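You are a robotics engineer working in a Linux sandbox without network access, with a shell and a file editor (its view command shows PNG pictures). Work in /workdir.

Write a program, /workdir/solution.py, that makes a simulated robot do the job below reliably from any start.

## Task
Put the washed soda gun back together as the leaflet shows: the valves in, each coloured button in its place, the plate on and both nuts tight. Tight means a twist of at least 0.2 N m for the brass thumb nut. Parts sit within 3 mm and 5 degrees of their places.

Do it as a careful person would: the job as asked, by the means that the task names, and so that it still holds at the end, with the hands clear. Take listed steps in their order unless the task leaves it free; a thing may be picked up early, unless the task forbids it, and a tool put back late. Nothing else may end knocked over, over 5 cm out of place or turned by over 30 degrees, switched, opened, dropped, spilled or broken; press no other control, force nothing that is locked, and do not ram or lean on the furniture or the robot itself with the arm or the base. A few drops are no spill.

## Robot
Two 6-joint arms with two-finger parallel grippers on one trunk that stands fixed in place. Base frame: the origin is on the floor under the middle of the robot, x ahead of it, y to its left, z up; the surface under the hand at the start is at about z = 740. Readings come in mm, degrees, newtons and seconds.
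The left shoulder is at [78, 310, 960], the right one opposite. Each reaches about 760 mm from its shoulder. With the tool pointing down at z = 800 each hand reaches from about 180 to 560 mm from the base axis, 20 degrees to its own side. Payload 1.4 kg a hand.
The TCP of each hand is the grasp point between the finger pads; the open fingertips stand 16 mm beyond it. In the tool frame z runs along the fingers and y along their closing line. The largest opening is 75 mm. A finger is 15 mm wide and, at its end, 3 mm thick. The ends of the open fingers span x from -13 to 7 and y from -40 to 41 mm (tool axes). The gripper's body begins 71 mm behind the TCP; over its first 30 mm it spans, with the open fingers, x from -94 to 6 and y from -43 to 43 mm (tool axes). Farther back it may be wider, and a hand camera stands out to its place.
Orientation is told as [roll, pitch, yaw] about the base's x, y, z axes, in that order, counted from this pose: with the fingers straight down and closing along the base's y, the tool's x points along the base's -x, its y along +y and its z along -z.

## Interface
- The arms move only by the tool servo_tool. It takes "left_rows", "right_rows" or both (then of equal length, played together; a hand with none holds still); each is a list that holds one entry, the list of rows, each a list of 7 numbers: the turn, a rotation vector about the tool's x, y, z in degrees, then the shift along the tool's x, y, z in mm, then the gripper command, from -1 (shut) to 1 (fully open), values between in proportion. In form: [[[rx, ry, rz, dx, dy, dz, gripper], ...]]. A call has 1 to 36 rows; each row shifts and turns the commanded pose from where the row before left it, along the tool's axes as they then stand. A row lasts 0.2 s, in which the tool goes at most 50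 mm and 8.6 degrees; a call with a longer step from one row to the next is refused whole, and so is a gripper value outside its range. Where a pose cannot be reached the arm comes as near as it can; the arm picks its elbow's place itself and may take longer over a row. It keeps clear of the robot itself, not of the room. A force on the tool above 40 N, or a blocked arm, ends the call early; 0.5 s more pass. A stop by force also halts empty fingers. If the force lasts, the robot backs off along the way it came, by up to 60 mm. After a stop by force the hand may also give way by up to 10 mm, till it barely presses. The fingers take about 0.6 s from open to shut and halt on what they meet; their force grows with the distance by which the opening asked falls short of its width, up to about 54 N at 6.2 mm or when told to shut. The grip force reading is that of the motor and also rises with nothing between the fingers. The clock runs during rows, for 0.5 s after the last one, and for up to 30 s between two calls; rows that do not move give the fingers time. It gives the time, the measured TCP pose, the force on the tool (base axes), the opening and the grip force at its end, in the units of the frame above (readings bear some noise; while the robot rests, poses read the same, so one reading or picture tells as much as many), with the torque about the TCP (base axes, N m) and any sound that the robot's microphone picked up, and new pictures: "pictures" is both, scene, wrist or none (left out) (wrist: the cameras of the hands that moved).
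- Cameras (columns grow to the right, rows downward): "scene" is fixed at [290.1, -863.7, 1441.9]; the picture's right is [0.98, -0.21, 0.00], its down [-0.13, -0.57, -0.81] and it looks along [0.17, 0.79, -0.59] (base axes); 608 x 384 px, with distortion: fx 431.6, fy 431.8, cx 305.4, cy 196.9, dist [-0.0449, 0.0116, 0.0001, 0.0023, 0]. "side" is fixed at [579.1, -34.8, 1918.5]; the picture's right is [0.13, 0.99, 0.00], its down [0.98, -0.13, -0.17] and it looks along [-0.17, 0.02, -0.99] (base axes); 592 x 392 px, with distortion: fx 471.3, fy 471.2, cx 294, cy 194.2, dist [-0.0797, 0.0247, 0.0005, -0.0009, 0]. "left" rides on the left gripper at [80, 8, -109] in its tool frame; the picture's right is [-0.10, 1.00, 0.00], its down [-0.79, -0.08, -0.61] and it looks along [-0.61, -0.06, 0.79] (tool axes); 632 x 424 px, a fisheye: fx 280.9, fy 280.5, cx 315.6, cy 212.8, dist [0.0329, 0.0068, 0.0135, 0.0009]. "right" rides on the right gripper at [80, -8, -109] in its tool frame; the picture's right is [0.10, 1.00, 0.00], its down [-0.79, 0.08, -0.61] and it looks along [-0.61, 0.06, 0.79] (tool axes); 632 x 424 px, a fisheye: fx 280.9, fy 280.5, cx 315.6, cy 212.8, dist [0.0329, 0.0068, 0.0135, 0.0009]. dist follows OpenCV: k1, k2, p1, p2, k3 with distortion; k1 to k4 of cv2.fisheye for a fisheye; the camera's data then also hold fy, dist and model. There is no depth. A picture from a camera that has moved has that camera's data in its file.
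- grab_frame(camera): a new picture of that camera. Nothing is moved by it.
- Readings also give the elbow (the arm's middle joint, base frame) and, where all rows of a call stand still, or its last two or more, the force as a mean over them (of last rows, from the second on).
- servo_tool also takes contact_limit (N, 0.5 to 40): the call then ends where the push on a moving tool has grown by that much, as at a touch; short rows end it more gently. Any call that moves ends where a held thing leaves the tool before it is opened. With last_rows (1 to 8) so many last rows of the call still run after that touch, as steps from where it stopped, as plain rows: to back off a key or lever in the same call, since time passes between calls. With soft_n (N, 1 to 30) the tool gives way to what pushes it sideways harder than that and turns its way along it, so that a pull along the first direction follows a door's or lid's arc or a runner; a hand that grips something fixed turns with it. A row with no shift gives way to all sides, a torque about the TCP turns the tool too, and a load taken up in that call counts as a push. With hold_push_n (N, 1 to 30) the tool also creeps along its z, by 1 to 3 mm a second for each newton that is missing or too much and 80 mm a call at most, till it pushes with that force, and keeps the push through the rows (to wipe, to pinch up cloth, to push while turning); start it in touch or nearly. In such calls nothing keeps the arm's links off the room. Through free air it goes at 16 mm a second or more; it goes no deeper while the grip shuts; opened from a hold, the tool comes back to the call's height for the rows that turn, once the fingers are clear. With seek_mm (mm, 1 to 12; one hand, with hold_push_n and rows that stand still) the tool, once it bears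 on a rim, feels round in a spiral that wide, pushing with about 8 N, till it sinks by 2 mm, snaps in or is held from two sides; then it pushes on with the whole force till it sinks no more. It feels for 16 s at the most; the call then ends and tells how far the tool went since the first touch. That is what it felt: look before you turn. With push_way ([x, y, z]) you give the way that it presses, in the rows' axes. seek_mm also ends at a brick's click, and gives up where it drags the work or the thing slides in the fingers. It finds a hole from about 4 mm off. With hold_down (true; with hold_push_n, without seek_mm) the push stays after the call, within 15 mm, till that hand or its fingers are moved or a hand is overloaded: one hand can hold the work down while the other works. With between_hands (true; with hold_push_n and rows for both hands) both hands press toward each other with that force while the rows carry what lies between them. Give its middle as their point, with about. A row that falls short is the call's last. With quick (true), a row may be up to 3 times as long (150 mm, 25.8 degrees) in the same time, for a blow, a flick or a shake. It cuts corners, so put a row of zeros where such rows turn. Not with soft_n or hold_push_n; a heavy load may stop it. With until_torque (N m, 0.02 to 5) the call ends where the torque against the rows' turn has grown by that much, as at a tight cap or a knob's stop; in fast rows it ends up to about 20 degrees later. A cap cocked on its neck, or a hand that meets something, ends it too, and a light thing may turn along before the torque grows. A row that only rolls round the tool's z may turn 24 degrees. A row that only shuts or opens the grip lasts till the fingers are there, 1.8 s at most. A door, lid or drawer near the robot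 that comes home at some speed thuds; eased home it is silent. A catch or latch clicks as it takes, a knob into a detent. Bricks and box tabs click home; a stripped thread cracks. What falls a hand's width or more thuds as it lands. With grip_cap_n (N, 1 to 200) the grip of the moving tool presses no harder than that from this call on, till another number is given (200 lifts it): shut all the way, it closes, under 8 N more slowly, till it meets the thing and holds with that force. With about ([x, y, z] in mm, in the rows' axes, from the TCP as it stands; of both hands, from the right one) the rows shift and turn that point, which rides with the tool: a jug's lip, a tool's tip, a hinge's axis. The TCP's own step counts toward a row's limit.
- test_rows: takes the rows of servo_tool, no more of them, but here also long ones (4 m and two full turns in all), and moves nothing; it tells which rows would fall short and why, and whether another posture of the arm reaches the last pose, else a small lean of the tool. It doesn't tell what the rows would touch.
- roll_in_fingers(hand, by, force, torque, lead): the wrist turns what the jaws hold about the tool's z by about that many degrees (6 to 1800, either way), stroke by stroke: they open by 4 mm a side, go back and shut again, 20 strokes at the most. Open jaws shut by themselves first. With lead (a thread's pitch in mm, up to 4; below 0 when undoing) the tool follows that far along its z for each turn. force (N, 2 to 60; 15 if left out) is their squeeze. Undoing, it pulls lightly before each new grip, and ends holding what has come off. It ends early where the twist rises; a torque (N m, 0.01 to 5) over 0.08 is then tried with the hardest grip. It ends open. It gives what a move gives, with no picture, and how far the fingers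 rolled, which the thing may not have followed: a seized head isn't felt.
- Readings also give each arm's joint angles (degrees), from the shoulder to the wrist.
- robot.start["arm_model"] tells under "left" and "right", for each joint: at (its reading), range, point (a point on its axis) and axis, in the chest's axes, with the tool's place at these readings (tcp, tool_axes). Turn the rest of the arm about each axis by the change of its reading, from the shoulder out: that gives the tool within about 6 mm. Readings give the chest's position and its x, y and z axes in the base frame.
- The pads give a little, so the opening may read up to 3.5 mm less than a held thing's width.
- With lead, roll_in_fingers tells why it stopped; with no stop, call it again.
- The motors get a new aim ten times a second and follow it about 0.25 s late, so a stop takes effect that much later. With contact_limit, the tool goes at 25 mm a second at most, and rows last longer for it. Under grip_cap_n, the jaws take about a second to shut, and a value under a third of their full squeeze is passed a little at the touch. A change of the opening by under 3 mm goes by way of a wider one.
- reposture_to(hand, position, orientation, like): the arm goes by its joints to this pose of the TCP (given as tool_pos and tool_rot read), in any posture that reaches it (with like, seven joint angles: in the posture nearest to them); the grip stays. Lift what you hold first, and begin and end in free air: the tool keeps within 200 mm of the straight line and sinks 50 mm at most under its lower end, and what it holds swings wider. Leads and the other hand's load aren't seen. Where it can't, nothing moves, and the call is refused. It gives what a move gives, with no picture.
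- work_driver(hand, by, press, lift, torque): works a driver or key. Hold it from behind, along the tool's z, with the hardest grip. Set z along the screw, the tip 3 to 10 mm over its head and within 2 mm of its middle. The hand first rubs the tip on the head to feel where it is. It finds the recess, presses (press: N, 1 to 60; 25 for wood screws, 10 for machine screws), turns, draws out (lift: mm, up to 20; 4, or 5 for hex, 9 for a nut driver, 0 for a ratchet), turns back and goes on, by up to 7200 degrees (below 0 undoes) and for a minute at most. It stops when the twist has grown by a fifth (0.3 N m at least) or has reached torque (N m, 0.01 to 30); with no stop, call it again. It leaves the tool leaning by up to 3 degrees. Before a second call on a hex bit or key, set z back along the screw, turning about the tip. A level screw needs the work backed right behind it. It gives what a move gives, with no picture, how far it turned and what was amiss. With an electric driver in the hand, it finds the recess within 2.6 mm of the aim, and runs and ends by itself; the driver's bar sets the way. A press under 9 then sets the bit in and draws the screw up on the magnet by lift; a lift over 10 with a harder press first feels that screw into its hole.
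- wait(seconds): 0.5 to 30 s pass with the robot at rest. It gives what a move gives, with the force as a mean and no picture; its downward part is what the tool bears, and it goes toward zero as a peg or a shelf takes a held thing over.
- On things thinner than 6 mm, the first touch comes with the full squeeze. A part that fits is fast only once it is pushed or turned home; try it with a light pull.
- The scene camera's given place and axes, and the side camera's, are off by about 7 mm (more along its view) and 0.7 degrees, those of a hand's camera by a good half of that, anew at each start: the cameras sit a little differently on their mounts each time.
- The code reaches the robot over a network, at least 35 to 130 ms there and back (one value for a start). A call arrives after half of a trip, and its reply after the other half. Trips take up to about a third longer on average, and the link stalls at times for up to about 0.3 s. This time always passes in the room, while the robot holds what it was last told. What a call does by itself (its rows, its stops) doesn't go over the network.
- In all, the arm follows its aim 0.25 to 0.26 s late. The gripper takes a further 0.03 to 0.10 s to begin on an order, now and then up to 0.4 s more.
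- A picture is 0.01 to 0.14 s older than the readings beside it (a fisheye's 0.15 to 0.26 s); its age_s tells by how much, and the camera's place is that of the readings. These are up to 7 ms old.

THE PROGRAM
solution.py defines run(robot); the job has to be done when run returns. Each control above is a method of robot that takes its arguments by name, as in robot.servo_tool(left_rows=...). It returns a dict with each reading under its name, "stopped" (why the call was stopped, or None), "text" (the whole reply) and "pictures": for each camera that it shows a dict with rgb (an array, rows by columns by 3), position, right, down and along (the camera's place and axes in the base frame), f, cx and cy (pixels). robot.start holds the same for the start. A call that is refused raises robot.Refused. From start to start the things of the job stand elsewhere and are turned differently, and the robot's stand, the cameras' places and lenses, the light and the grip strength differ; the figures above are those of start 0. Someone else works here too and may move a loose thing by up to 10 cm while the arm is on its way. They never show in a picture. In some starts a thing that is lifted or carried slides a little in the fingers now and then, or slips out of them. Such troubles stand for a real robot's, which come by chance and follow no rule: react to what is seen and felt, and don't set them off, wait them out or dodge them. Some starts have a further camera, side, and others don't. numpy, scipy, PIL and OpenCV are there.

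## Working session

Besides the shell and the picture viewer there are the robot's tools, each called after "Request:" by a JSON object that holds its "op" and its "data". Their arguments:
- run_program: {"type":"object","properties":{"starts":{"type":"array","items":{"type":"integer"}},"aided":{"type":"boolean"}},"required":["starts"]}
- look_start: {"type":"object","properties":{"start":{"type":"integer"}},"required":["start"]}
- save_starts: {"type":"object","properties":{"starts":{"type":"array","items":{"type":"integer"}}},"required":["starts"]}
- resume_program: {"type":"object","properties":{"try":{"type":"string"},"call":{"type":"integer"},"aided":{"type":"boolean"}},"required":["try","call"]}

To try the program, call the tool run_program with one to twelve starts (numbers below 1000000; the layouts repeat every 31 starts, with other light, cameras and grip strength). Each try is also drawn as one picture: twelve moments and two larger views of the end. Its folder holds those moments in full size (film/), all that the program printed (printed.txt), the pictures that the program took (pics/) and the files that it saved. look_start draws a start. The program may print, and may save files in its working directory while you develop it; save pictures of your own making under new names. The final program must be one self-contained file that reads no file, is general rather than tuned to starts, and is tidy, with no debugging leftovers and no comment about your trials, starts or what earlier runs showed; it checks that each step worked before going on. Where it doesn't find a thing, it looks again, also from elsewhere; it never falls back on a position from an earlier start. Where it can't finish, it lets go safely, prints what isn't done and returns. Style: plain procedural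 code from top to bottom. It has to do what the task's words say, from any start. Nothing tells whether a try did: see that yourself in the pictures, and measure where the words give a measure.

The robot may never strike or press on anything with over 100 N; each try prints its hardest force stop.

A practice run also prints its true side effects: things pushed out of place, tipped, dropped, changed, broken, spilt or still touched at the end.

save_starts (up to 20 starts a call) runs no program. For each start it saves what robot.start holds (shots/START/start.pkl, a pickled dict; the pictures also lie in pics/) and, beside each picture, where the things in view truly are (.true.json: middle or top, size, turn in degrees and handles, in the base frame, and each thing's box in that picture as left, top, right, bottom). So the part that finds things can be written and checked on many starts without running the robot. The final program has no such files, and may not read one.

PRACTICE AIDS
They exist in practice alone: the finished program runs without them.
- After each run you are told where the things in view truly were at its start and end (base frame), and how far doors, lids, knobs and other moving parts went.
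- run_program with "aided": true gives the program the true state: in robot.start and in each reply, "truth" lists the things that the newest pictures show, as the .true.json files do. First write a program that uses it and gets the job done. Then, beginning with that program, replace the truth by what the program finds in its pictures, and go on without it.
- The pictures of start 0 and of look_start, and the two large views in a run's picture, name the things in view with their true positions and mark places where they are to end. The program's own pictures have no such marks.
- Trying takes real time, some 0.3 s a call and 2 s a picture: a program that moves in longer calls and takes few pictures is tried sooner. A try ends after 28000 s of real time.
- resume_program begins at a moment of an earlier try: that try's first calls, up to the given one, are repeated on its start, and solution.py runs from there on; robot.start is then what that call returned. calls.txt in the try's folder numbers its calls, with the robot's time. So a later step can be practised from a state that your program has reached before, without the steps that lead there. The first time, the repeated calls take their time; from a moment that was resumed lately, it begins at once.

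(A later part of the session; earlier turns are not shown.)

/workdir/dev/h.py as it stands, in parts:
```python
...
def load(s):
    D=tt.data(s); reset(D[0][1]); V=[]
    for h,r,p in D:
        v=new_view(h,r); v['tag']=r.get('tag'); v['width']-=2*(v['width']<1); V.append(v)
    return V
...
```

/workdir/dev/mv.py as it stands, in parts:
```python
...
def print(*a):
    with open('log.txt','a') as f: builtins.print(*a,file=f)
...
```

```bash
cd /workdir; grep -n "within reach" solution.py; grep -n "^def " solution.py
```

```text
1969:    raise Trouble('the %s does not come to stand within reach' % seat['kind'])
81:def length(v):
85:def unit(v):
89:def turn(v):
95:def turn_of(R):
99:def about(axis, angle):
103:def swing(a, b):
109:def rotated(R, v):
113:def combinations(*ranges):
117:def bearing(v):
121:def angle_between(a, b):
125:def attitude(heading, lean, bank=0.0):
130:def arm_pose(joints):
140:def arm_joints(p, R):
160:def shoulder_of(hand):
165:def tool_pose(hand, joints):
170:def joints_at(hand, p, R):
175:def read_joints(reply, hand):
181:def joint_errors(hand, joints):
187:def new_thing(kind, p, R):
191:def place_on(thing, local):
195:def shift_thing(thing, shift, rotation):
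202:def outside(solids, local):
210:def from_solids(thing, points):
216:def distance_to(thing, points):
220:def hidden_by(thing, points, eye):
237:def ground_at(points):
248:def resting_height(kind, axis):
256:def new_view(hand, reply):
268:def aim(view):
275:def lens_bend(view, angle):
280:def project(view, points):
287:def sample(image, pixels):
294:def smoothed(view, blur=0.6):
298:def finger_corners(width, side):
303:def open_area(view, margin=3):
315:def in_sight(view, area, points, things):
330:def polyline(corners, step, weight=1.0, shade=0):
339:def rim(middle, radius, step, weight=1.0, shade=0):
346:def top_outline(solid, step, weight=1.0, shade=0):
353:def flanks(solid, eye, step, weight):
363:def fixed_edges():
381:def edges_of(thing, view):
400:def in_picture(view, rows):
407:def tint_of(kind, coarse):
412:def nearest_edges(image, pixels, normals, shade, tint, reach):
428:def camera_motion(view):
438:def adjust(views, things, doubts, reaches, others=(), calibrate=False, axes=np.eye(3)):
497:def find_mount(hand, views):
510:def locate(kind, views, height, cell):
538:def find_board(hand, views):
569:def find_leaflet(views):
576:def study(view):
593:def blot_out(views, thing):
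602:def part_at(kind, spot, axis, ground):
606:def axes_at(tilt, step):
610:def tilt_of(part):
614:def inner_points(part):
620:def likeness(view, part, shifts, others):
643:def best_match(views, guesses, span, step, others=(), plane=(X, Y)):
662:def polish(views, part, others):
670:def could_rest(part):
678:def identify(views, spot, toppled):
697:def sight_weights(view, points):
703:def clearest(views, point):
714:def table_grid(cell, ceiling=30):
722:def may_hold_part(points):
730:def likely_spots(views, centre, radius, ceiling=30):
742:def colour_of(views, part):
752:def lacking():
757:def gather(views, centre, radius, least, ceiling=30):
791:def hand_balls(hand, width):
803:def obstacles(without=()):
808:def crowding(balls, p, R, things, floor=TABLE):
819:def joints_of(hand):
824:def commanded(hand):
828:def joints_for(hand, p, R, force=None, at=(0, 0, 0)):
840:def rows_through(hand, corners):
855:def take_command(hand):
865:def follow(hand, path, width=None, picture=False):
884:def pose_of(hand):
888:def set_opening(hand, width):
892:def route(hand, goal):
916:def park(hand):
921:def travel(hand, p, R, width=None):
927:def line(hand, a, b, R, step, force=None, at=(0, 0, 0)):
931:def descent(hand, p, R, rise=RISE):
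939:def learn_lag(hand, miss):
943:def lower(hand, p, R, leeway=1.5, rise=RISE):
956:def look(hand):
961:def lift(hand, height, picture=True):
971:def look_at(point, distance, earlier=()):
1008:def pad_point(lean, depth):
1016:def pose_costs(hand, p, R, width, things, headroom=40):
1028:def grip_poses(part, heading, lean, bank):
1042:def mishaps(hand, p, R, middle, things):
1053:def listed(hand, part, costs, **fields):
1062:def ways_to_hold(hand, part, things, banks=(0,)):
1080:def ways_to_rake(hand, part, things):
1092:def distinct_grips(part):
1102:def seated(seat):
1107:def ways_to_seat(grip, part, seat):
1118:def plan_seating(part, seat):
1128:def from_shoulders(points):
1132:def free_spots(part, shunned):
1149:def can_be_raised(part, middles, axes):
1156:def way_to_set_down(grip, part, upright, spots, spot_costs):
1178:def plan_relay(part, shunned=()):
1196:def flat(points):
1200:def gap_to_gun(centre, way, points):
1206:def trailed(stud, pulls):
1218:def on_board(centre, way, points=(-98 + 45j, -98 - 45j, 148 + 45j, 148 - 45j)):
1223:def edge_room(centre, way):
1228:def overhang(centre, way):
1234:def climbing(centres, ways):
1240:def corridors(grips):
1252:def without_gun(ways_to, part, hands):
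1257:def bars(centre, way, ways_in):
1265:def gun_costs(centre, way, ways_to_plate):
1278:def grips_on_stud(stud, shift):
1290:def plan_drag(least_gain):
1337:def begin(robot):
1354:def overview(hand):
1364:def calibrate(views, reaches):
1370:def survey():
1404:def fit_gun(views, guesses, least=0.48):
1423:def look_round(views, spots, centre, radius, count, puzzling=False):
1440:def find_parts(views, centre, radius):
1451:def looks_at(point, distance, earlier=()):
1460:def refind_gun():
1472:def refind_board(views):
1487:def refind_plate():
1495:def refind_parts(places):
1505:def loose(kind):
1509:def forget(part):
1513:def part_on(seat):
1517:def parts_for(seat):
1531:def sight_part(view, part, span):
1553:def sight_gun(view):
1562:def carry_with(pose):
1566:def note_grip(pose):
1570:def sight_held(view, search=False):
1587:def search_held(view, across):
1598:def presence(views, part, seat):
1611:def centre_jaws(hand, shift):
1622:def shut_on(hand, width, excess=3):
1628:def take(part, grip):
1663:def let_go(gap):
1671:def set_down(shunned=(), back=False):
1697:def rake(part):
1716:def relay(part, shunned=()):
1727:def squared(R):
1735:def off_seat(seat):
1746:def tool_over(seat, R, height):
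1755:def press_home(seat, R):
1775:def approach(seat, R, side):
1786:def turn_round(hand, pivot, p, R, angles, rise=0):
1790:def wriggle(seat, p, R):
1804:def put_on(seat, R):
1830:def leave_on(seat):
1841:def plan_strokes(nut):
1857:def stroke(hand, nut, p, R, sweep):
1869:def screw_down(seat):
1894:def pull(hand, p, R, pad, stud, shift):
1916:def drag_gun(stud, shift):
1939:def make_room(urgency):
1958:def fit(seat):
1972:def get_clear():
1988:def covered(seat):
1994:def review_seats(views):
2009:def recover():
2019:def steps_left():
2029:def work():
2050:def run(robot):
```

```bash
cd /workdir; sed -n 1404,1726p solution.py
```

```text
def fit_gun(views, guesses, least=0.48):
    """Fits the gun, with all that is on it, from where it was and from these guesses, each also end for end and a port off.

    Tells whether the best of these fits is good enough; if not, the gun stays where it was taken to be.
    """
    fitted, shares = [], []
    for guess in [job.gun] + guesses:
        for angle, slide in zip(*combinations((0, 180), (0, -28, 28))):
            gun = dict(job.gun, riders=[dict(rider) for rider in job.gun['riders']])
            shift_thing(gun, place_on(guess, slide * X) - gun['p'], guess['R'] @ about(Z, angle) @ gun['R'].T)
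            share = adjust(views, [gun], [8, 8, 2, 1.2, 1.2, 6], (12, 8, 5, 3, 2))[0]
            ends = adjust(views, [new_thing('gun ends', gun['p'], gun['R'])], [1, 1, 1, 0.3, 0.3, 0.5], (3, 2), [gun])[0]
            fitted, shares = fitted + [gun], shares + [share + 0.5 * ends]
    best = fitted[int(np.argmax(shares))]
    if max(shares) > least:
        shift_thing(job.gun, best['p'] - job.gun['p'], best['R'] @ job.gun['R'].T)
    return max(shares) > least


def look_round(views, spots, centre, radius, count, puzzling=False):
    """Adds close views of what has been seen least round a place, above all of these spots; puzzling ones need a near look."""
    grid = table_grid(30.0).reshape(-1, 3)
    grid = grid[(length((grid - centre)[:, :2]) < radius) & may_hold_part(grid)]
    points = np.vstack([grid, *spots])
    worth = np.r_[0.15 * np.exp(-distance_to(job.board, grid) / 50), 8 / (8 + np.arange(len(spots)))]
    power, apart = np.r_[[2] * len(grid), [6 if puzzling else 2] * len(spots)], length(points[:, None] - points)
    for _ in range(count if len(points) else 0):
        seen = sum(sight_weights(view, points) ** power for view in views)
        seen += sum(0.5 * np.exp(-(length(points - point) / 40) ** 2) for point in job.aimed_at)
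        need = worth * np.exp(-2 * seen)
        k = (need * (np.exp(-(apart / 90) ** 2) @ need)).argmax()
        view = look_at(points[k], 185, [view for view in views if sight_weights(view, points[k:k + 1])[0] > 0.5])
        job.aimed_at.append(points[k])
        views += [view] if view else []


def find_parts(views, centre, radius):
    """Finds the lacking parts round a place; while any still lack, it looks again and is content with less."""
    for least in (0.45, 0.4, 0.33):
        spots = gather(views, centre, radius, least)
        if not lacking():
            return
        look_round(views, spots, centre, radius, 4, True)
    gather(views, centre, radius, FAINT)
    gather(views, job.gun['p'], 130, 0.4, GUN_TOP + 15 - BOARD)


def looks_at(point, distance, earlier=()):
    views = []
    for _ in range(2):
        views += filter(None, [look_at(point, distance, [*earlier, *views])])
    if not views:
        raise Trouble('there is no good place to look from')
    return views


def refind_gun():
    """Finds the gun anew, from further sides if need be, and then the board; returns the views that show the gun."""
    earlier = []
    for distance in (210, 260, 210):
        views = looks_at(job.gun['p'] + 30 * Z, distance, earlier)
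        if fit_gun(views, [locate('gun', some, GUN_TOP, 2.0) for some in (views, views[:1], views[-1:])]):
            refind_board(views + [view for view in [look_at(place_on(job.board, RACK_HOLES.mean(0)), 230)] if view])
            return views
        earlier += views
    raise Trouble('the gun is not in sight')


def refind_board(views):
    """The board lies loose and may have slid, with all that stands on it."""
    board, doubts, reaches = dict(job.board), [15, 15, 0.1, 0.05, 0.05, 2], (40, 28, 20, 14, 10, 7, 4, 3)
    share = adjust(views, [board], doubts, reaches, [job.gun])[0]
    if share < 0.25:
        park(job.hand)
        views = overview('left') + overview('right')
        board = locate('board', views, BOARD, 8)
        share = adjust(views, [board], doubts, reaches, [job.gun])[0]
    if share > 0.25 and length(board['p'] - job.board['p']) > 7:
        job.board['riders'] = [part for part in job.loose if ground_at(part['p']) > BOARD - 3]
        shift_thing(job.board, board['p'] - job.board['p'], board['R'] @ job.board['R'].T)
        job.board['riders'] = []


def refind_plate():
    views = looks_at(job.plate['p'] + 10 * Z, 260)
    guesses = [locate('plate', views, top, 2.5) for top in (BOARD + 14, BOARD + 5, TABLE + 5, GUN_TOP + 22)]
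    shares = [adjust(views, [guess], [5, 5, 3, 4, 4, 5], (7, 5, 3, 2, 1.5), [job.gun])[0] for guess in guesses]
    job.plate.update(guesses[int(np.argmax(shares))])
    job.plate['p'] = np.maximum(job.plate['p'], [-np.inf, -np.inf, TABLE + 2.5])


def refind_parts(places):
    """Finds anew the small parts round these places, and then all that still lack."""
    places, views, job.aimed_at = np.array(places) * [1, 1, 0] + (BOARD + 10) * Z, [], []
    job.loose = [part for part in job.loose if part is job.plate or length((part['p'] - places)[:, :2]).min() > 110]
    for place, radius, count in [(place, 150, 4) for place in places] + [(places[0], EVERYWHERE, 10)]:
        if lacking():
            look_round(views, [place], place, radius, count)
            find_parts(views, place, radius)


def loose(kind):
    return [part for part in job.loose if part['kind'] == kind]


def forget(part):
    job.loose = [one for one in job.loose if one is not part]


def part_on(seat):
    return next((part for part in job.gun['riders'] if part['seat'] is seat), None)


def parts_for(seat):
    """The loose parts that suit a seat; the buttons are first shared out among the open colours as fits best."""
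    parts = loose(seat['kind'])
    if seat['kind'] != 'button':
        return parts
    colours = [one['colour'] for one in SEATS if 'colour' in one and not part_on(one)]
    misfit = np.array([[length((part['hue'] - HUES[name]) / [0.1, 0.12, 0.35]) for part in parts] for name in colours])
    rows, columns = linear_sum_assignment(misfit.reshape(len(colours), -1) ** 2)
    return [parts[k] for row, k in zip(rows, columns)
            if colours[row] == seat['colour'] and (len(parts) == len(colours) or misfit[row, k] < 2.5)]


# ---------------------------------------------------------------- keeping things in sight

def sight_part(view, part, span):
    """Fits a resting part in a close view; tells whether it is there and as the plan took it to be."""
    if part is job.plate:
        found = dict(part)
        there = adjust([view], [found], [span, span, 1, 0.5, 0.5, 3], np.geomspace(1.5 * span, 1.5, 8), obstacles([part]))[0] > 0.4
    else:
        views, others = [study(view)], [job.board, job.gun]
        for other in job.loose:
            if 0 < length(other['p'] - part['p']) < 60 and other is not job.plate:
                blot_out(views, other)
        turns = np.arange(-4 * span, 4 * span + 1, span) if 15 < tilt_of(part) < 165 else [0]
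        found = polish(views, best_match(views, [dict(part, R=about(Z, a) @ part['R']) for a in turns], span, 1, others), others)
        reverse = best_match(views, [dict(found, R=swing(Z, -found['R'][:, 2]))], 5, 1, others)
        # A view along the part's axis does not tell its ends apart, and a glancing one tells little of its distance.
        sight = unit(part['p'] - view['eye'])
        there = found['score'] > max(FAINT, reverse['score'] - (0.2 if abs(sight @ part['R'][:, 2]) > 0.85 else 0.03))
        found['p'] = found['p'] - sight * [1, 1, 0] * ((found['p'] - part['p']) @ sight) * max(0, 1 - (sight[2] / 0.35) ** 2)
    if there:
        part.update(found)
    return there


def sight_gun(view):
    """Fits the gun in a close view, starting from the height and tilt at which it rests."""
    height, up = job.gun['rest']
    shift_thing(job.gun, (height - job.gun['p'][2]) * Z, swing(job.gun['R'][:, 2], up))
    share = adjust([view], [job.gun], [4, 4, 1, 0.2, 0.2, 2], (14, 10, 7, 5, 3.5, 2.5, 2, 1.5), [job.held] if job.held else [])[0]
    if share < 0.28:
        raise Trouble('the gun is not where it was')


def carry_with(pose):
    job.held.update(p=place_on(pose, job.grip['p']), R=pose['R'] @ job.grip['R'])


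def note_grip(pose):
    job.grip.update(p=(job.held['p'] - pose['p']) @ pose['R'], R=pose['R'].T @ job.held['R'])


def sight_held(view, search=False):
    """Fits the part in the fingers; a search in free air also finds one that has slid or swung there."""
    part, across = job.held, view['R'][:, 1]
    if view['width'] < 4:
        raise Trouble('the %s has left the fingers' % part['kind'])
    carry_with(view)
    if part is job.plate:
        guesses = [dict(part, R=about(across, a) @ part['R']) for a in (0, -6, 6, -13, 13, -22, 22)]
        shares = [adjust([view], [one], [3, 1, 3, 1, 4, 1], (10, 6, 4, 2.5, 1.5), [job.gun], axes=view['R'])[0] for one in guesses]
        part.update(guesses[int(np.argmax(shares))])
    else:
        if search:
            search_held(view, across)
        adjust([view], [part], [0.5, 0.3, 0.5, 0.5, 0.8 + search, 0.5], (2, 1.5), [job.gun], axes=view['R'])
    note_grip(view)


def search_held(view, across):
    """A picture does not tell the part's distance, so one that has moved since it was first seen is taken to have sunk."""
    part, views = job.held, [study(view)]
    plane = unit(np.cross(across, part['p'] - view['eye'])), 0.1 * across
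    here = best_match(views, [part], 1 if 'seen' in job.grip else 3, 0.5, plane=plane)
    moved = best_match(views, [dict(part, R=about(across, a) @ part['R']) for a in (0, -10, 10, -20, 20, -35, 35)],
                       9, 0.6, plane=(Z if 'seen' in job.grip else plane[0], plane[1]))
    part.update(moved if moved['score'] > max(0.3, here['score'] + 0.15) else here)
    job.grip['seen'] = True


def presence(views, part, seat):
    """How clearly views show a part on a seat: over 0 if it is there, under 0 if it is not."""
    gun = dict(job.gun, riders=[one for one in job.gun['riders'] if one is not part])
    if seat['kind'] == 'plate':
        return adjust(views, [dict(part)], 0.2, (2, 1.5), [gun])[0] - 0.5
    score = best_match([study(view) for view in views], [part], 1.5, 0.75, [gun, *gun['riders']])['score']
    if seat['kind'] == 'valve':
        return score + 0.15 - adjust(views, [new_thing('port', place_on(gun, seat['place']), gun['R'])], 0.4, (2, 1.5), [gun])[0]
    return score - 0.08


# ---------------------------------------------------------------- handling

def centre_jaws(hand, shift):
    """Moves the jaws sideways by rolling the wrist, which follows small steps best."""
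    goal, short = joints_of(hand)[5] + shift / np.radians(WRIST_TO_TCP[0]), 0
    for _ in range(4):
        before, short = short, goal - joints_of(hand)[5]
        if abs(short) < 0.5:
            break
        start = commanded(hand)[5] if before * short > 0 else goal - short + np.sign(short) * PLAY[5]
        follow(hand, [np.r_[commanded(hand)[:5], start + short]])


def shut_on(hand, width, excess=3):
    set_opening(hand, 0)
    if not width - 4.5 < job.reply[hand + '_width'] < width + excess:
        raise Trouble('the fingers did not shut on the thing as they should')


def take(part, grip):
    """Grips a loose part and lifts it, unless a closer look shows that this grip will not do; tells whether it did."""
    hand, facing = grip['hand'], 0 if part is job.plate else 2
    offset, job.focus = grip['heading'] - bearing(part['R'][:, facing]), part['p']
    job.failed_grips.append(grip)
    if not sight_part(travel(hand, grip['p'] + 40 * Z, grip['R'], grip['opening']), part, 12):
        raise Trouble('a %s is not where it was' % part['kind'])
    for _ in range(4):
        heading = offset + bearing(part['R'][:, facing]) if part is job.plate or 15 < tilt_of(part) < 165 else grip['heading']
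        p, R, axis, width = grip_poses(part, heading, grip['lean'], grip['bank'])
        if (joints_at(hand, p + RISE * Z, R)[1] < 1 or joints_at(hand, p, R)[1] < 2
                or crowding(hand_balls(hand, grip['opening']), p[None], R[None], obstacles([part])) > 0.95
                or not lower(hand, p, R)):
            lift(hand, 35, False)
            return False
        view = look(hand)
        sight_part(view, part, 5)
        miss = grip_poses(part, heading, grip['lean'], grip['bank'])[0] - view['p']
        if abs(miss[2]) < 2 and length(miss[:2]) < 3:
            break
    centre_jaws(hand, miss @ view['R'][:, 1])
    shut_on(hand, width, max(3, angle_between(R @ axis, part['R'][:, 2]) / 3))
    if job.reply[hand + '_width'] > width + 3:
        # The jaws have not squared the part: it is held askew, as it lay.
        axis, width = part['R'][:, 2] @ R, job.reply[hand + '_width'] + 1
    forget(part)
    pose, sign = pose_of(hand), np.sign(part['R'][:, 1] @ R[:, 1])
    R = np.array([np.cross(sign * Y, axis), sign * Y, axis]).T if part is job.plate else swing(Z, axis)
    job.held, job.grip = part, dict(hand=hand, p=(part['p'] - pose['p']) @ pose['R'] * [1, 0, 1], R=R, width=width,
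                                    origin=(pose['R'], part['p']))
    sight_held(lift(hand, 35), True)
    job.failed_grips.pop()
    return True


def let_go(gap):
    """Opens the fingers this far on each side and lifts the hand off; returns the view from there."""
    hand, width = job.grip['hand'], job.grip['width']
    job.held = job.grip = None
    follow(hand, [joints_of(hand)] * 2, width + 2 * gap)
    return lift(hand, 35)


def set_down(shunned=(), back=False):
    """Sets the held part down on a free spot, upright if it can be, or else back where it was taken from."""
    part, hand = job.held, job.grip['hand']
    grip, (spots, costs) = dict(job.grip, axis=job.grip['R'][:, 2], middle=job.grip['p']), free_spots(part, shunned)
    for attempt in range(4):
        cost, R, place = min((way_to_set_down(grip, part, upright, spots, costs) for upright in (True, False)), key=lambda way: way[0])
        R, place = job.grip['origin'] if back or attempt == 3 or cost == np.inf else (R, place)
        travel(hand, place - R @ job.grip['p'] + 45 * Z, R)
        axis = R @ job.grip['R'][:, 2]
        if angle_between(axis, Z) < STEADY[part['kind']] + 3:
            R, axis = swing(axis, Z) @ R, Z
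        p = np.r_[place[:2], ground_at(place) + resting_height(part['kind'], axis)] - R @ job.grip['p']
        if lower(hand, p + 8 * Z, R, 2.5) or attempt == 3:
            break
        lift(hand, 35, False)
        costs, back = costs + 10 * (length((spots - place)[:, :2]) < 70), False
    follow(hand, descent(hand, p - 2 * Z, R) + [joints_for(hand, p + job.lag[hand] - 2 * Z, R, -push * Z) for push in (1, 2.5, 2.5)])
    carry_with(pose_of(hand))
    if part is not job.plate:
        rests = Z if angle_between(axis, Z) < 25 else about(Z, bearing(axis)) @ about(Y, LYING_TILT[part['kind']]) @ Z
        part.update(part_at(part['kind'], part['p'], rests, ground_at(place)))
    job.loose.append(part)
    if not sight_part(let_go(7), part, 12):
        raise Trouble('a %s has not stayed as it was set down' % part['kind'])


def rake(part):
    """Draws a part toward the robot under the shut fingers and finds it anew; tells whether there was a way to."""
    ways = [way for hand in HANDS for way in ways_to_rake(hand, part, obstacles([part])) if part is not job.plate]
    if not ways:
        return False
    way, job.focus = min(ways, key=lambda way: way['cost']), part['p']
    hand, R = way['hand'], way['R']
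    job.failed_grips.append(way)
    if not sight_part(travel(hand, way['p'] + 45 * Z, R, 2), part, 12):
        raise Trouble('a %s is not where it was' % part['kind'])
    p = part['p'] - R @ way['middle']
    lower(hand, p + 20 * Z, R, 3, 20)
    p = p + job.lag[hand]
    follow(hand, line(hand, p + 20 * Z, p, R, 4) + line(hand, p, p - RAKE * way['outward'], R, 3))
    lift(hand, 35, False)
    refind_parts([part['p']])
    return True


def relay(part, shunned=()):
    """Brings a part to where it is handier; tells whether it got there."""
    grip, job.focus = plan_relay(part, shunned), part['p']
    if not grip and not rake(part):
        raise Trouble('a %s is out of reach' % part['kind'])
    if not grip or not take(part, grip):
        return False
    set_down(shunned)
    return True
```

```bash
cd /workdir; sed -n 1955,2058p solution.py; ls runs/042_start233/pics | grep png | tail -120 | tr '\n' ' '
```

```text
            job.failed_pulls.pop()


def fit(seat):
    """Puts a part on its seat; a part that lies or is far off is first stood up nearby."""
    for attempt in range(7):
        if not parts_for(seat):
            raise Trouble('the %s is not in sight' % seat['kind'])
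        part = min(parts_for(seat), key=lambda part: from_shoulders(part['p']).min() + 3 * tilt_of(part))
        _, grip, R = plan_seating(part, seat)
        if not grip or attempt < 2 and grip['cost'] > 5 and (plan_relay(part) or grip)['cost'] < grip['cost'] - 4:
            relay(part)
        elif take(part, grip):
            return put_on(seat, R)
    raise Trouble('the %s does not come to stand within reach' % seat['kind'])


def get_clear():
    """Lets go of what is not to be carried, raises the hand that moved last and sets down what it holds."""
    hand = job.hand
    if job.held and job.reply[hand + '_width'] < 4:
        if job.held is job.plate:
            job.plate.update(p=np.r_[pose_of(hand)['p'][:2], BOARD + 2.5])
            job.loose.append(job.plate)
        job.held = job.grip = None
    if not job.held and job.width[hand] == 0:
        set_opening(hand, job.reply[hand + '_width'] + 12)
    if pose_of(hand)['p'][2] < GUN_TOP + 70:
        lift(hand, 35, False)
    if job.held:
        set_down(back=job.held is job.plate)


def covered(seat):
    """Tells whether what has been put on since keeps the part on this seat in its place."""
    later = [part['seat'] for part in job.gun['riders'] if SEAT_ORDER.index(part['kind']) > SEAT_ORDER.index(seat['kind'])]
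    return part_on(seat).get('tight') or any(one['kind'] != 'button' or (one['place'] == seat['place']).all() for one in later)


def review_seats(views):
    """Corrects what is taken to be on the gun: a part may have come off, and one thought lost may be on after all."""
    for seat in SEATS:
        part = part_on(seat)
        if part and not covered(seat) and presence(views, part, seat) < 0:
            job.gun['riders'] = [one for one in job.gun['riders'] if one is not part]
            job.loose += [part] * (part is job.plate)
    seat = next((seat for seat in SEATS if not part_on(seat)), None)
    if seat and presence(views, seated(seat), seat) > (0.1 if seat['kind'] == 'plate' else 0.25):
        part = job.plate if seat['kind'] == 'plate' else {}
        part.update(seated(seat), seat=seat)
        job.gun['riders'].append(part)
        job.loose = [one for one in job.loose if length(one['p'] - part['p']) > 8]


def recover():
    """After trouble, finds anew whatever may have moved round the hand and the last part, and then all that still lacks."""
    places = np.array([pose_of(job.hand)['p'], job.focus])
    get_clear()
    review_seats(refind_gun())
    if loose('plate') and length((job.plate['p'] - places)[:, :2]).min() < 170:
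        refind_plate()
    refind_parts(places)


def steps_left():
    """What is still to be done, in the leaflet's order: name, step and seat."""
    steps = []
    for seat in SEATS:
        steps += [(seat['name'], fit, seat)] * (not part_on(seat))
        if seat['kind'] == 'nut' and not (part_on(seat) or {}).get('tight'):
            steps.append(('tightening ' + seat['name'], screw_down, seat))
    return steps


def work():
    """Does step after step; after trouble it puts things in order and tries again."""
    troubles, surveyed, orderly = [], False, False
    while steps_left():
        name = steps_left()[0][0] if surveyed else 'looking the table over'
        try:
            if not orderly:
                (recover if surveyed else survey)()
                surveyed = True
                make_room(max(1, troubles.count(name)))
                orderly = True
                continue
            name, step, seat = steps_left()[0]
            step(seat)
        except Trouble as trouble:
            print('%s: %s' % (name, trouble))
            troubles, orderly = troubles + [name], False
            if troubles.count(name) == ATTEMPTS:
                return


def run(robot):
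    begin(robot)
    work()
    for step in (get_clear, lambda: park('left'), lambda: park('right')):
        try:
            step()
        except Trouble as trouble:
            print('while clearing the hands: %s' % trouble)
    print('not done: ' + ', '.join(step[0] for step in steps_left()) if steps_left() else 'done')
744_right.png 746_right.png 747_right.png 751_right.png 752_right.png 754_right.png 757_right.png 758_right.png 762_right.png 763_right.png 766_right.png 768_right.png 769_right.png 773_right.png 774_right.png 776_right.png 778_right.png 779_right.png 783_right.png 784_right.png 786_right.png 788_right.png 789_right.png 793_right.png 796_left.png 798_right.png 800_left.png 803_right.png 804_right.png 805_right.png 806_right.png 807_right.png 809_right.png 812_right.png 813_right.png 817_right.png 818_right.png 820_right.png 823_right.png 824_right.png 828_right.png 829_right.png 831_right.png 834_right.png 835_right.png 839_right.png 840_right.png 843_right.png 847_right.png 848_right.png 852_right.png 853_right.png 855_right.png 858_right.png 859_right.png 863_right.png 864_right.png 866_right.png 869_right.png 870_right.png 874_right.png 875_right.png 877_right.png 880_right.png 881_right.png 885_right.png 888_left.png 890_right.png 893_left.png 895_right.png 896_right.png 897_right.png 898_right.png 899_right.png 901_right.png 904_right.png 905_right.png 909_right.png 910_right.png 912_right.png 914_right.png 915_right.png 919_right.png 920_right.png 922_right.png 925_right.png 926_right.png 930_right.png 931_right.png 933_right.png 936_right.png 937_right.png 942_right.png 943_right.png 945_right.png 948_right.png 949_right.png 953_right.png 954_right.png 956_right.png 958_right.png 961_right.png 962_right.png 966_right.png 967_right.png 969_right.png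 971_right.png 972_right.png 976_right.png 979_left.png 981_right.png 983_left.png 985_right.png 986_right.png 988_right.png 989_right.png 990_right.png 992_right.png 995_right.png 996_right.png 
```

View /workdir/runs/042_start233/film.png

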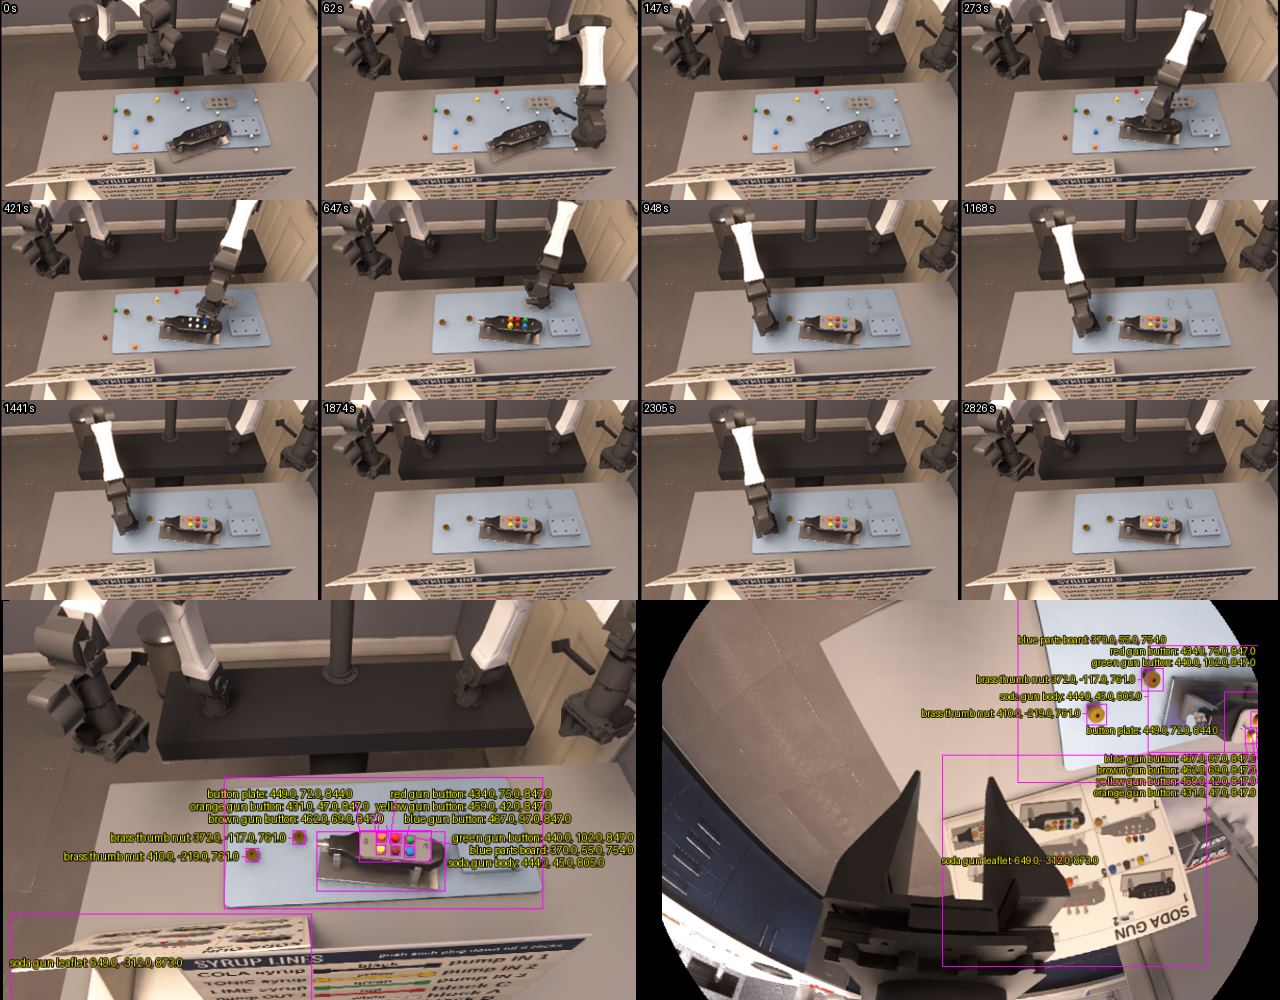

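```bash
cd /workdir; python - <<'E'
import json, numpy as np
from PIL import Image, ImageDraw
ns=[901,904,905,909,910,912,914,915,919,920,922,925]
W,H=421,283
S=Image.new('RGB',(W*4,H*3))
for i,n in enumerate(ns):
    f='runs/042_start233/pics/%03d_right'%n
    j=json.load(open(f+'.json'))
    if i==0: print(j)
    pos=np.array(j['position']);r=np.array(j['right']);d=np.array(j['down']);a=np.array(j['along'])
    C=np.array([r,d,a]).T
    Ct=np.array([[0.10,1,0],[-0.79,0.08,-0.61],[-0.61,0.06,0.79]]).T
    R=C@np.linalg.inv(Ct)
    tcp=pos-R@np.array([80,-8,-109])
    print(n,tcp.round(1),R[:,2].round(2))
    im=Image.open(f+'.png').convert('RGB').resize((W,H))
    ImageDraw.Draw(im).text((5,5),str(n),fill=(255,255,0))
    S.paste(im,((i%4)*W,(i//4)*H))
S.save('/tmp/s233.png')
E
sed -n 819,1125p solution.py
```

```text
{'position': [315.1, -248.7, 868.3], 'right': [-0.3535, 0.9354, -0.0062], 'down': [0.6076, 0.2346, 0.7588], 'along': [0.7113, 0.2645, -0.6513], 'f': 280.9, 'cx': 315.6, 'cy': 212.8, 'fy': 280.5, 'dist': [0.0329, 0.0068, 0.0135, 0.0009], 'model': 'fisheye', 'age_s': 0.193}
901 [ 409.4 -213.5  777.6] [ 0.19  0.07 -0.98]
904 [ 409.9 -215.3  813.6] [ 0.19  0.07 -0.98]
905 [ 408.8 -216.3  824.3] [ 0.19  0.07 -0.98]
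909 [ 410.9 -216.4  813.4] [ 0.21  0.09 -0.97]
910 [ 410.3 -215.3  817.9] [ 0.2   0.06 -0.98]
912 [ 409.4 -216.2  776.6] [ 0.19  0.06 -0.98]
914 [ 409.5 -216.   811.7] [ 0.19  0.06 -0.98]
915 [ 408.9 -218.4  825.6] [ 0.19  0.07 -0.98]
919 [ 408.9 -215.8  814.1] [ 0.21  0.08 -0.98]
920 [ 410.6 -214.3  817.9] [ 0.2   0.05 -0.98]
922 [ 410.3 -216.5  777.4] [ 0.19  0.04 -0.98]
925 [ 409.2 -214.7  814. ] [ 0.19  0.05 -0.98]
def joints_of(hand):
    joints = read_joints(job.reply, hand)
    return joints + joint_errors(hand, joints)


def commanded(hand):
    return job.command[hand] + joint_errors(hand, job.command[hand])


def joints_for(hand, p, R, force=None, at=(0, 0, 0)):
    """Joint angles for a pose; with a force, those at which the soft joints exert it there at a point of the tool."""
    joints = joints_at(hand, p, R)[0]
    joints = joints + max(0, LEAST_ELBOW - joints[2]) * np.array([0, -0.5, 1, -0.5, 0, 0])
    if force is None:
        return joints
    nearby, axes = tool_pose(hand, joints + 0.1 * np.eye(6))
    levers = (nearby + axes @ at - p - R @ at) / np.radians(0.1) / 1000
    strain = levers @ force / STIFFNESS
    return joints + strain * min(1, STRETCH / (length(strain @ (nearby - p)) / 0.1 + 1))


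def rows_through(hand, corners):
    """Rows that take the arm through these joint angles, rounded as the robot takes them, and where they end."""
    steps, rows = [], []
    for a, b in zip(corners, corners[1:]):
        p, R = arm_pose(np.linspace(a, b, 11))
        pace = max(length(np.diff(p, axis=0)).max() / 40, length(turn_of(R[:-1].swapaxes(1, 2) @ R[1:])).max() / 8)
        steps += list(np.linspace(a, b, int(10 * pace) + 2)[1:])
    at, axes = arm_pose(corners[0])
    for p, R in zip(*arm_pose(np.array(steps))):
        spin, shift = turn_of(axes.T @ R).round(2), ((p - at) @ axes).round(1)
        at, axes = at + axes @ shift, axes @ turn(spin)
        rows.append([*spin.tolist(), *shift.tolist(), job.width[hand] / 37.5 - 1])
    return rows, arm_joints(at, axes)[0]


def take_command(hand):
    """Rows count from the commanded pose, which is known only once it has been given outright."""
    job.command[hand], job.lag[hand] = read_joints(job.reply, hand), np.zeros(3)
    position, orientation, like = (list(job.reply[hand + key]) for key in ('_tool_pos', '_tool_rot', '_joint angles'))
    try:
        job.reply = job.robot.reposture_to(hand=hand, position=position, orientation=orientation, like=like)
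    except job.robot.Refused as refusal:
        print('the %s arm keeps its last command: %s' % (hand, refusal))


def follow(hand, path, width=None, picture=False):
    """Takes the arm through these joint angles; returns a view from where it ends if asked to."""
    job.hand, job.width[hand] = hand, job.width[hand] if width is None else float(np.clip(width, 0, 75))
    path = np.vstack([*path] + [path[-1]] * 2 * picture)
    rows, end = rows_through(hand, np.vstack([job.command[hand], path - joint_errors(hand, path - joint_errors(hand, path))]))
    for first in range(0, len(rows), 36):
        pictures = 'wrist' if picture and first + 36 >= len(rows) else 'none'
        try:
            job.reply = job.robot.servo_tool(**{hand + '_rows': [rows[first:first + 36]]}, pictures=pictures)
            stopped = job.reply['stopped'] or next((key for key in job.reply if 'out of reach' in key), None)
        except job.robot.Refused as refusal:
            stopped = str(refusal)
        if stopped:
            take_command(hand)
            raise Trouble(stopped)
    job.command[hand] = end
    return new_view(hand, job.reply) if picture else None


def pose_of(hand):
    return dict(zip('pR', tool_pose(hand, joints_of(hand))))


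def set_opening(hand, width):
    follow(hand, [commanded(hand)] * 2, width)


def route(hand, goal):
    """The way to these joint angles that keeps best clear of everything, the load included."""
    balls = hand_balls(hand, job.width[hand])
    if job.held:
        ends = SOLIDS[job.held['kind']][:, 4].max() * np.array([-X, 0 * X, X])
        balls = np.vstack([balls, np.c_[place_on(job.grip, ends), [[30 if job.held is job.plate else 15, 0]] * 3]])
    balls[:, 4] = 35
    things, start, best = obstacles(), commanded(hand), (np.inf, None)
    higher = [[end - [0, rise, 0, 0, 0, 0] for rise in (0, 8, 18)] + [np.r_[end[0], PARKED[hand][1:4], end[4:]]]
              for end in (start, goal)]

    def cost(a, b):
        steps = np.linspace(a, b, int(np.abs(b - a)[:3].max() / 1.5 + np.abs(b - a)[3:].max() / 6) + 2)
        p, R = tool_pose(hand, steps)
        return (0.02 + crowding(balls, p, R, things, BOARD + 25) ** 4)[1:].sum()

    for first in higher[0]:
        for second in higher[1]:
            total = cost(start, first) + cost(second, goal)
            total += cost(first, second) if total < best[0] else 0
            best = (total, [first, second, goal]) if total < best[0] else best
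    return best[1]


def park(hand):
    if np.abs(commanded(hand) - PARKED[hand]).max() > 8:
        follow(hand, route(hand, PARKED[hand]))


def travel(hand, p, R, width=None):
    """Brings the hand to a pose in free air, with the other one out of its way; returns the view from there."""
    park(HANDS[1 - HANDS.index(hand)])
    return follow(hand, route(hand, joints_for(hand, p, R)), width, picture=True)


def line(hand, a, b, R, step, force=None, at=(0, 0, 0)):
    return [joints_for(hand, p, R, force, at) for p in np.linspace(a, b, int(length(b - a) / step) + 2)[1:]]


def descent(hand, p, R, rise=RISE):
    """A way down to a pose on which each joint ends by moving the same way every time, and so lags alike."""
    p = p + job.lag[hand]
    path = np.array([joints_for(hand, p + rise * Z, R)] + line(hand, p + rise * Z, p, R, 7.6))
    path[:, 1] -= np.linspace(1, 0, len(path)) * max(0, path[0, 1] - path[-1, 1] + 2.5)
    return list(np.vstack([path[0], [path[0] + UNSTICK] * 2, path[0], path]) - np.sign(UNSTICK) * PLAY)


def learn_lag(hand, miss):
    job.lag[hand] = np.clip(job.lag[hand] + 0.35 * np.clip(miss, -4, 4), -6, 6)


def lower(hand, p, R, leeway=1.5, rise=RISE):
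    """Comes down to a pose, anew till the arm is within the leeway of its height; tells whether the way was free."""
    for _ in range(4):
        follow(hand, descent(hand, p, R, rise))
        miss = p - pose_of(hand)['p']
        if miss[2] < -6 and job.reply[hand + '_contact_force'][2] > 4:
            return False
        learn_lag(hand, miss)
        if abs(miss[2]) < leeway and length(miss[:2]) < leeway + 1:
            break
    return True


def look(hand):
    """Eases the joints, so that none is about to slip, and takes a picture."""
    return follow(hand, [joints_of(hand)], picture=True)


def lift(hand, height, picture=True):
    """Goes straight up, or by the shoulder alone where the arm cannot; returns the view from there."""
    path = [joints_of(hand)]
    p, R = tool_pose(hand, path[0])
    for rise in np.linspace(0, height, int(height / 8) + 2)[1:]:
        joints, room = joints_at(hand, p + rise * Z, R)
        path.append(joints if room > 6 else path[-1] - [0, 1.2, 0, 0, 0, 0])
    return follow(hand, [joints + 1.5 * PLAY * np.clip(path[-1] - path[0], -1, 1) for joints in path[1:]], picture=picture)


def look_at(point, distance, earlier=()):
    """Takes a picture of a point from about this far, and from another side than the earlier ones."""
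    best = np.inf, None
    heading, lean, up, far = combinations(np.arange(-120, 121, 20), (-15, 5, 25, 45), (0, 18), distance * np.array([1, 1.25, 1.6]))
    R = attitude(heading, lean)
    sight = rotated(R, about(Y, up - 18) @ Z)
    eyes = point - far[:, None] * sight
    cost = 2 * far / distance + ((angle_between(sight, -Z) - 38) / 30) ** 2 + up / 90
    cost += 9 * np.any([hidden_by(thing, eyes, point + offset) for thing in (job.gun, job.leaflet, job.stand)
                        for offset in (-6 * Z, 12 * X, -12 * X, 12 * Y, -12 * Y)], axis=0)
    for view in earlier:
        cost += 1.5 * np.exp(-(angle_between(sight, point - view['eye']) / 25) ** 2)
    for hand in HANDS:
        p = eyes - R @ job.mount[hand]['p']
        joints, room = joints_at(hand, p, R)
        total = np.where(room > 8, cost + np.abs(joints - commanded(hand)).max(1) / 150, np.inf)
        balls = hand_balls(hand, 8)
        balls[:, 4] = 30
        total[room > 8] += 30 * crowding(balls, p[room > 8], R[room > 8], obstacles(), BOARD + 15) ** 2
        best = (total.min(), (hand, p[total.argmin()], R[total.argmin()])) if total.min() < best[0] else best
    return travel(*best[1], 8) if best[0] < 22 else None


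# ---------------------------------------------------------------- planning grips

# Where each thing is gripped: height on its axis, how far the fingertips pass that, and its width there.
HOLDS = {'valve': (9.5, 3.5, 12), 'button': (3, 5, 17), 'nut': (5, 6, 25), 'plate': (0, 4, 58)}
FLANGE_HOLD, STUD_HOLD = (-7.7, 5, 21), (16, 8, 6)
# Height of each part's middle over the gun's top when it is put on, and how far it slides in on the way there.
SEATING = {'valve': (-3.7, 17.2), 'button': (9.2, 9.3), 'plate': (6.5, 19), 'nut': (26, 8)}
# How far from upright each part may be let go and still stand.
STEADY = {'valve': 3, 'button': 18, 'nut': 7, 'plate': 3}
LEANS = np.arange(-40, 51, 5.0)
# How far a part that cannot be gripped is raked in at a time.
RAKE = 45.0


def pad_point(lean, depth):
    """The point amid the pads that is this much higher than their lowest corner."""
    down = about(Y, lean) @ Z
    tip = np.multiply.outer(1.5 + lean / 10, X) + 16.5 * Z
    lowest = np.maximum(down @ [FINGER_FRONT, 0, 16.5], down @ [-3.5, 0, 16.5])
    return tip + (lowest - (tip * down).sum(-1) - depth)[..., None] * down


def pose_costs(hand, p, R, width, things, headroom=40):
    """How awkward each of these poses is to come down to; infinite where it cannot be done."""
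    room = np.minimum(joints_at(hand, p, R)[1], joints_at(hand, p + headroom * Z, R)[1])
    costs, fine = np.full(len(p), np.inf), np.flatnonzero(room > 3)
    balls = hand_balls(hand, width)
    for rise in (0, RISE / 2, RISE):
        crowd = crowding(balls, p[fine] + rise * Z, R[fine], things)
        costs[fine] = np.where(crowd < 0.72, (costs[fine] if rise else (14 / room[fine]) ** 2) + crowd ** 2, np.inf)
        fine = fine[crowd < 0.72]
    return costs


def grip_poses(part, heading, lean, bank):
    """For hands that point these ways: the tool's poses, the part's axis once the jaws have squared it, and its width."""
    kind, R = part['kind'], attitude(heading, lean, bank)
    height, depth, width = FLANGE_HOLD if kind == 'button' and tilt_of(part) > 135 else HOLDS[kind]
    axis = part['R'][:, 2] @ R
    endwise = np.abs(axis[..., 1:2]) > 0.8
    contact = part['p'] + height * part['R'][:, 2] * (1 - axis[..., 1:2] ** 2)
    squared = unit(axis * np.where(endwise, Y, X + Z))
    width = np.where(endwise[..., 0], np.ptp(SOLIDS[kind][:, 2:4]), width)
    ground = ground_at(place_on(part, np.array([Y, -Y]) * 32 * (kind == 'plate')) + 3 * Z).max()
    depth = np.minimum(depth, contact[..., 2] - ground - np.maximum(1.8, 0.6 + (width / 2 + 8) * np.abs(R[..., 2, 1])))
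    return contact - rotated(R, pad_point(lean, depth)), R, squared, width


def mishaps(hand, p, R, middle, things):
    """The cost of grips that would pinch a neighbour of the part, or in which the gun hides it from the camera."""
    neighbours = [thing for thing in things if any(thing is part for part in job.loose)]
    costs = np.where(crowding(hand_balls(hand, 0), p, R, neighbours, 0) < 0.72, 0, np.inf)
    if any(thing is job.gun for thing in things):
        eyes = p + R @ job.mount[hand]['p']
        costs += 10 * np.any([hidden_by(job.gun, eyes + rise * Z, middle + offset) for rise in (0, 40)
                              for offset in 9 * axes_at(90, 90)], axis=0)
    return costs


def listed(hand, part, costs, **fields):
    """The ways to a part that can be taken, each as a dict, the handiest first; those like one that has failed come later."""
    for failed in job.failed_grips:
        if failed['hand'] == hand and length(place_on(failed, failed['middle']) - part['p']) < 20:
            costs = costs + 6 * np.exp(-(length(turn_of(fields['R'] @ failed['R'].T)) / 30) ** 2)
    fields.update(cost=costs, middle=rotated(fields['R'].swapaxes(1, 2), part['p'] - fields['p']))
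    return [dict({name: values[k] for name, values in fields.items()}, hand=hand) for k in np.argsort(costs) if costs[k] < np.inf]


def ways_to_hold(hand, part, things, banks=(0,)):
    """All grips that this hand can take on a loose part; for a toppled one that has no other, the jaws are banked about it."""
    plate = part['kind'] == 'plate'
    heading, lean, bank = combinations(bearing(part['R'][:, 0 if plate else 2]) + np.arange(0, 360, 180 if plate else 10), LEANS, banks)
    p, R, axis, width = grip_poses(part, heading, lean, bank)
    askew = angle_between(rotated(R, axis), part['R'][:, 2])
    opening = np.minimum(width + np.where(bank, 8 + askew / 3, 12 + askew / 2), 75)
    costs = (askew / 12) ** 2 + (bank / 9) ** 2 + (joints_at(hand, p, R)[0][:, 5] / 90) ** 2 + np.abs(axis[:, 1])
    for wide in np.unique(np.ceil(opening / 2) * 2):
        alike = np.ceil(opening / 2) * 2 == wide
        costs[alike] += pose_costs(hand, p[alike], R[alike], wide, things)
    fine = costs < np.inf
    costs[fine] += mishaps(hand, p[fine], R[fine], part['p'], things)
    if costs.min() > 8 and banks == (0,) and 15 < tilt_of(part) < 165 and not plate:
        return ways_to_hold(hand, part, things, (-20, -13, 0, 13, 20))
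    return listed(hand, part, costs, p=p, R=R, heading=heading, lean=lean, bank=bank, axis=axis, width=width, opening=opening)


def ways_to_rake(hand, part, things):
    """Ways to lay the shut fingers over a small part's far edge; rolled, so that the camera is aside, the hand reaches farther."""
    points = place_on(part, EDGES[part['kind']][:, :3])
    heading, lean, roll = combinations(bearing(part['p'] - SHOULDER[hand]) + np.arange(-20, 21, 10), (45, 50, 55, 60), (-90, 90))
    R, outward = attitude(heading, lean) @ about(Z, roll), about(Z, heading) @ X
    tips = part['p'] + outward * (((points - part['p']) @ outward.T).max(0) + 6)[:, None]
    tips[:, 2] = max(points[:, 2].max() - 12, ground_at(part['p']) + 3)
    p = tips - R @ [-2, 0, 16.5]
    costs = pose_costs(hand, p, R, 0, things) + pose_costs(hand, p - RAKE * outward + 10 * Z, R, 0, things)
    return listed(hand, part, costs, p=p, R=R, lean=lean, outward=outward, opening=0 * lean)


def distinct_grips(part):
    """The handiest grip of each hand for each way in which the part can sit in the fingers."""
    grips = {}
    for hand in HANDS:
        for grip in ways_to_hold(hand, part, obstacles([part])):
            along = grip['R'][:, 0] @ part['R'][:, 2] > 0 and tilt_of(part) > 15
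            grips.setdefault((hand, grip['lean'], along, round(grip['axis'][1])), grip)
    return list(grips.values())


def seated(seat):
    """A part as it stands when it has been put on this seat."""
    return new_thing(seat['kind'], place_on(job.gun, seat['place'] + SEATING[seat['kind']][0] * Z), job.gun['R'])


def ways_to_seat(grip, part, seat):
    """Tool axes that bring a gripped part to its seat on the gun, with their costs."""
    lean = np.degrees(np.arctan2(-grip['axis'][0], -grip['axis'][2]))
    if abs(grip['axis'][1]) > 0.5 or not -20 <= lean <= 32:
        return np.eye(3)[None], np.array([np.inf])
    R = job.gun['R'] @ attitude(np.arange(0, 360, 180 if part['kind'] == 'plate' else 10), lean)
    p = seated(seat)['p'] - R @ grip['middle']
    costs = pose_costs(grip['hand'], p, R, grip['width'] + 5, obstacles([part]), SEATING[part['kind']][1] + 45)
    return R, costs + ((lean - 8) / 14) ** 2 + (joints_at(grip['hand'], p, R)[0][:, 5] / 90) ** 2


def plan_seating(part, seat):
    """The best way to take a part straight to its seat, as its cost, the grip and the tool's axes there."""
    best = np.inf, None, None
    for grip in distinct_grips(part):
        R, costs = ways_to_seat(grip, part, seat)
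        if grip['cost'] + costs.min() < best[0]:
            best = grip['cost'] + costs.min(), grip, R[costs.argmin()]
    return best
```

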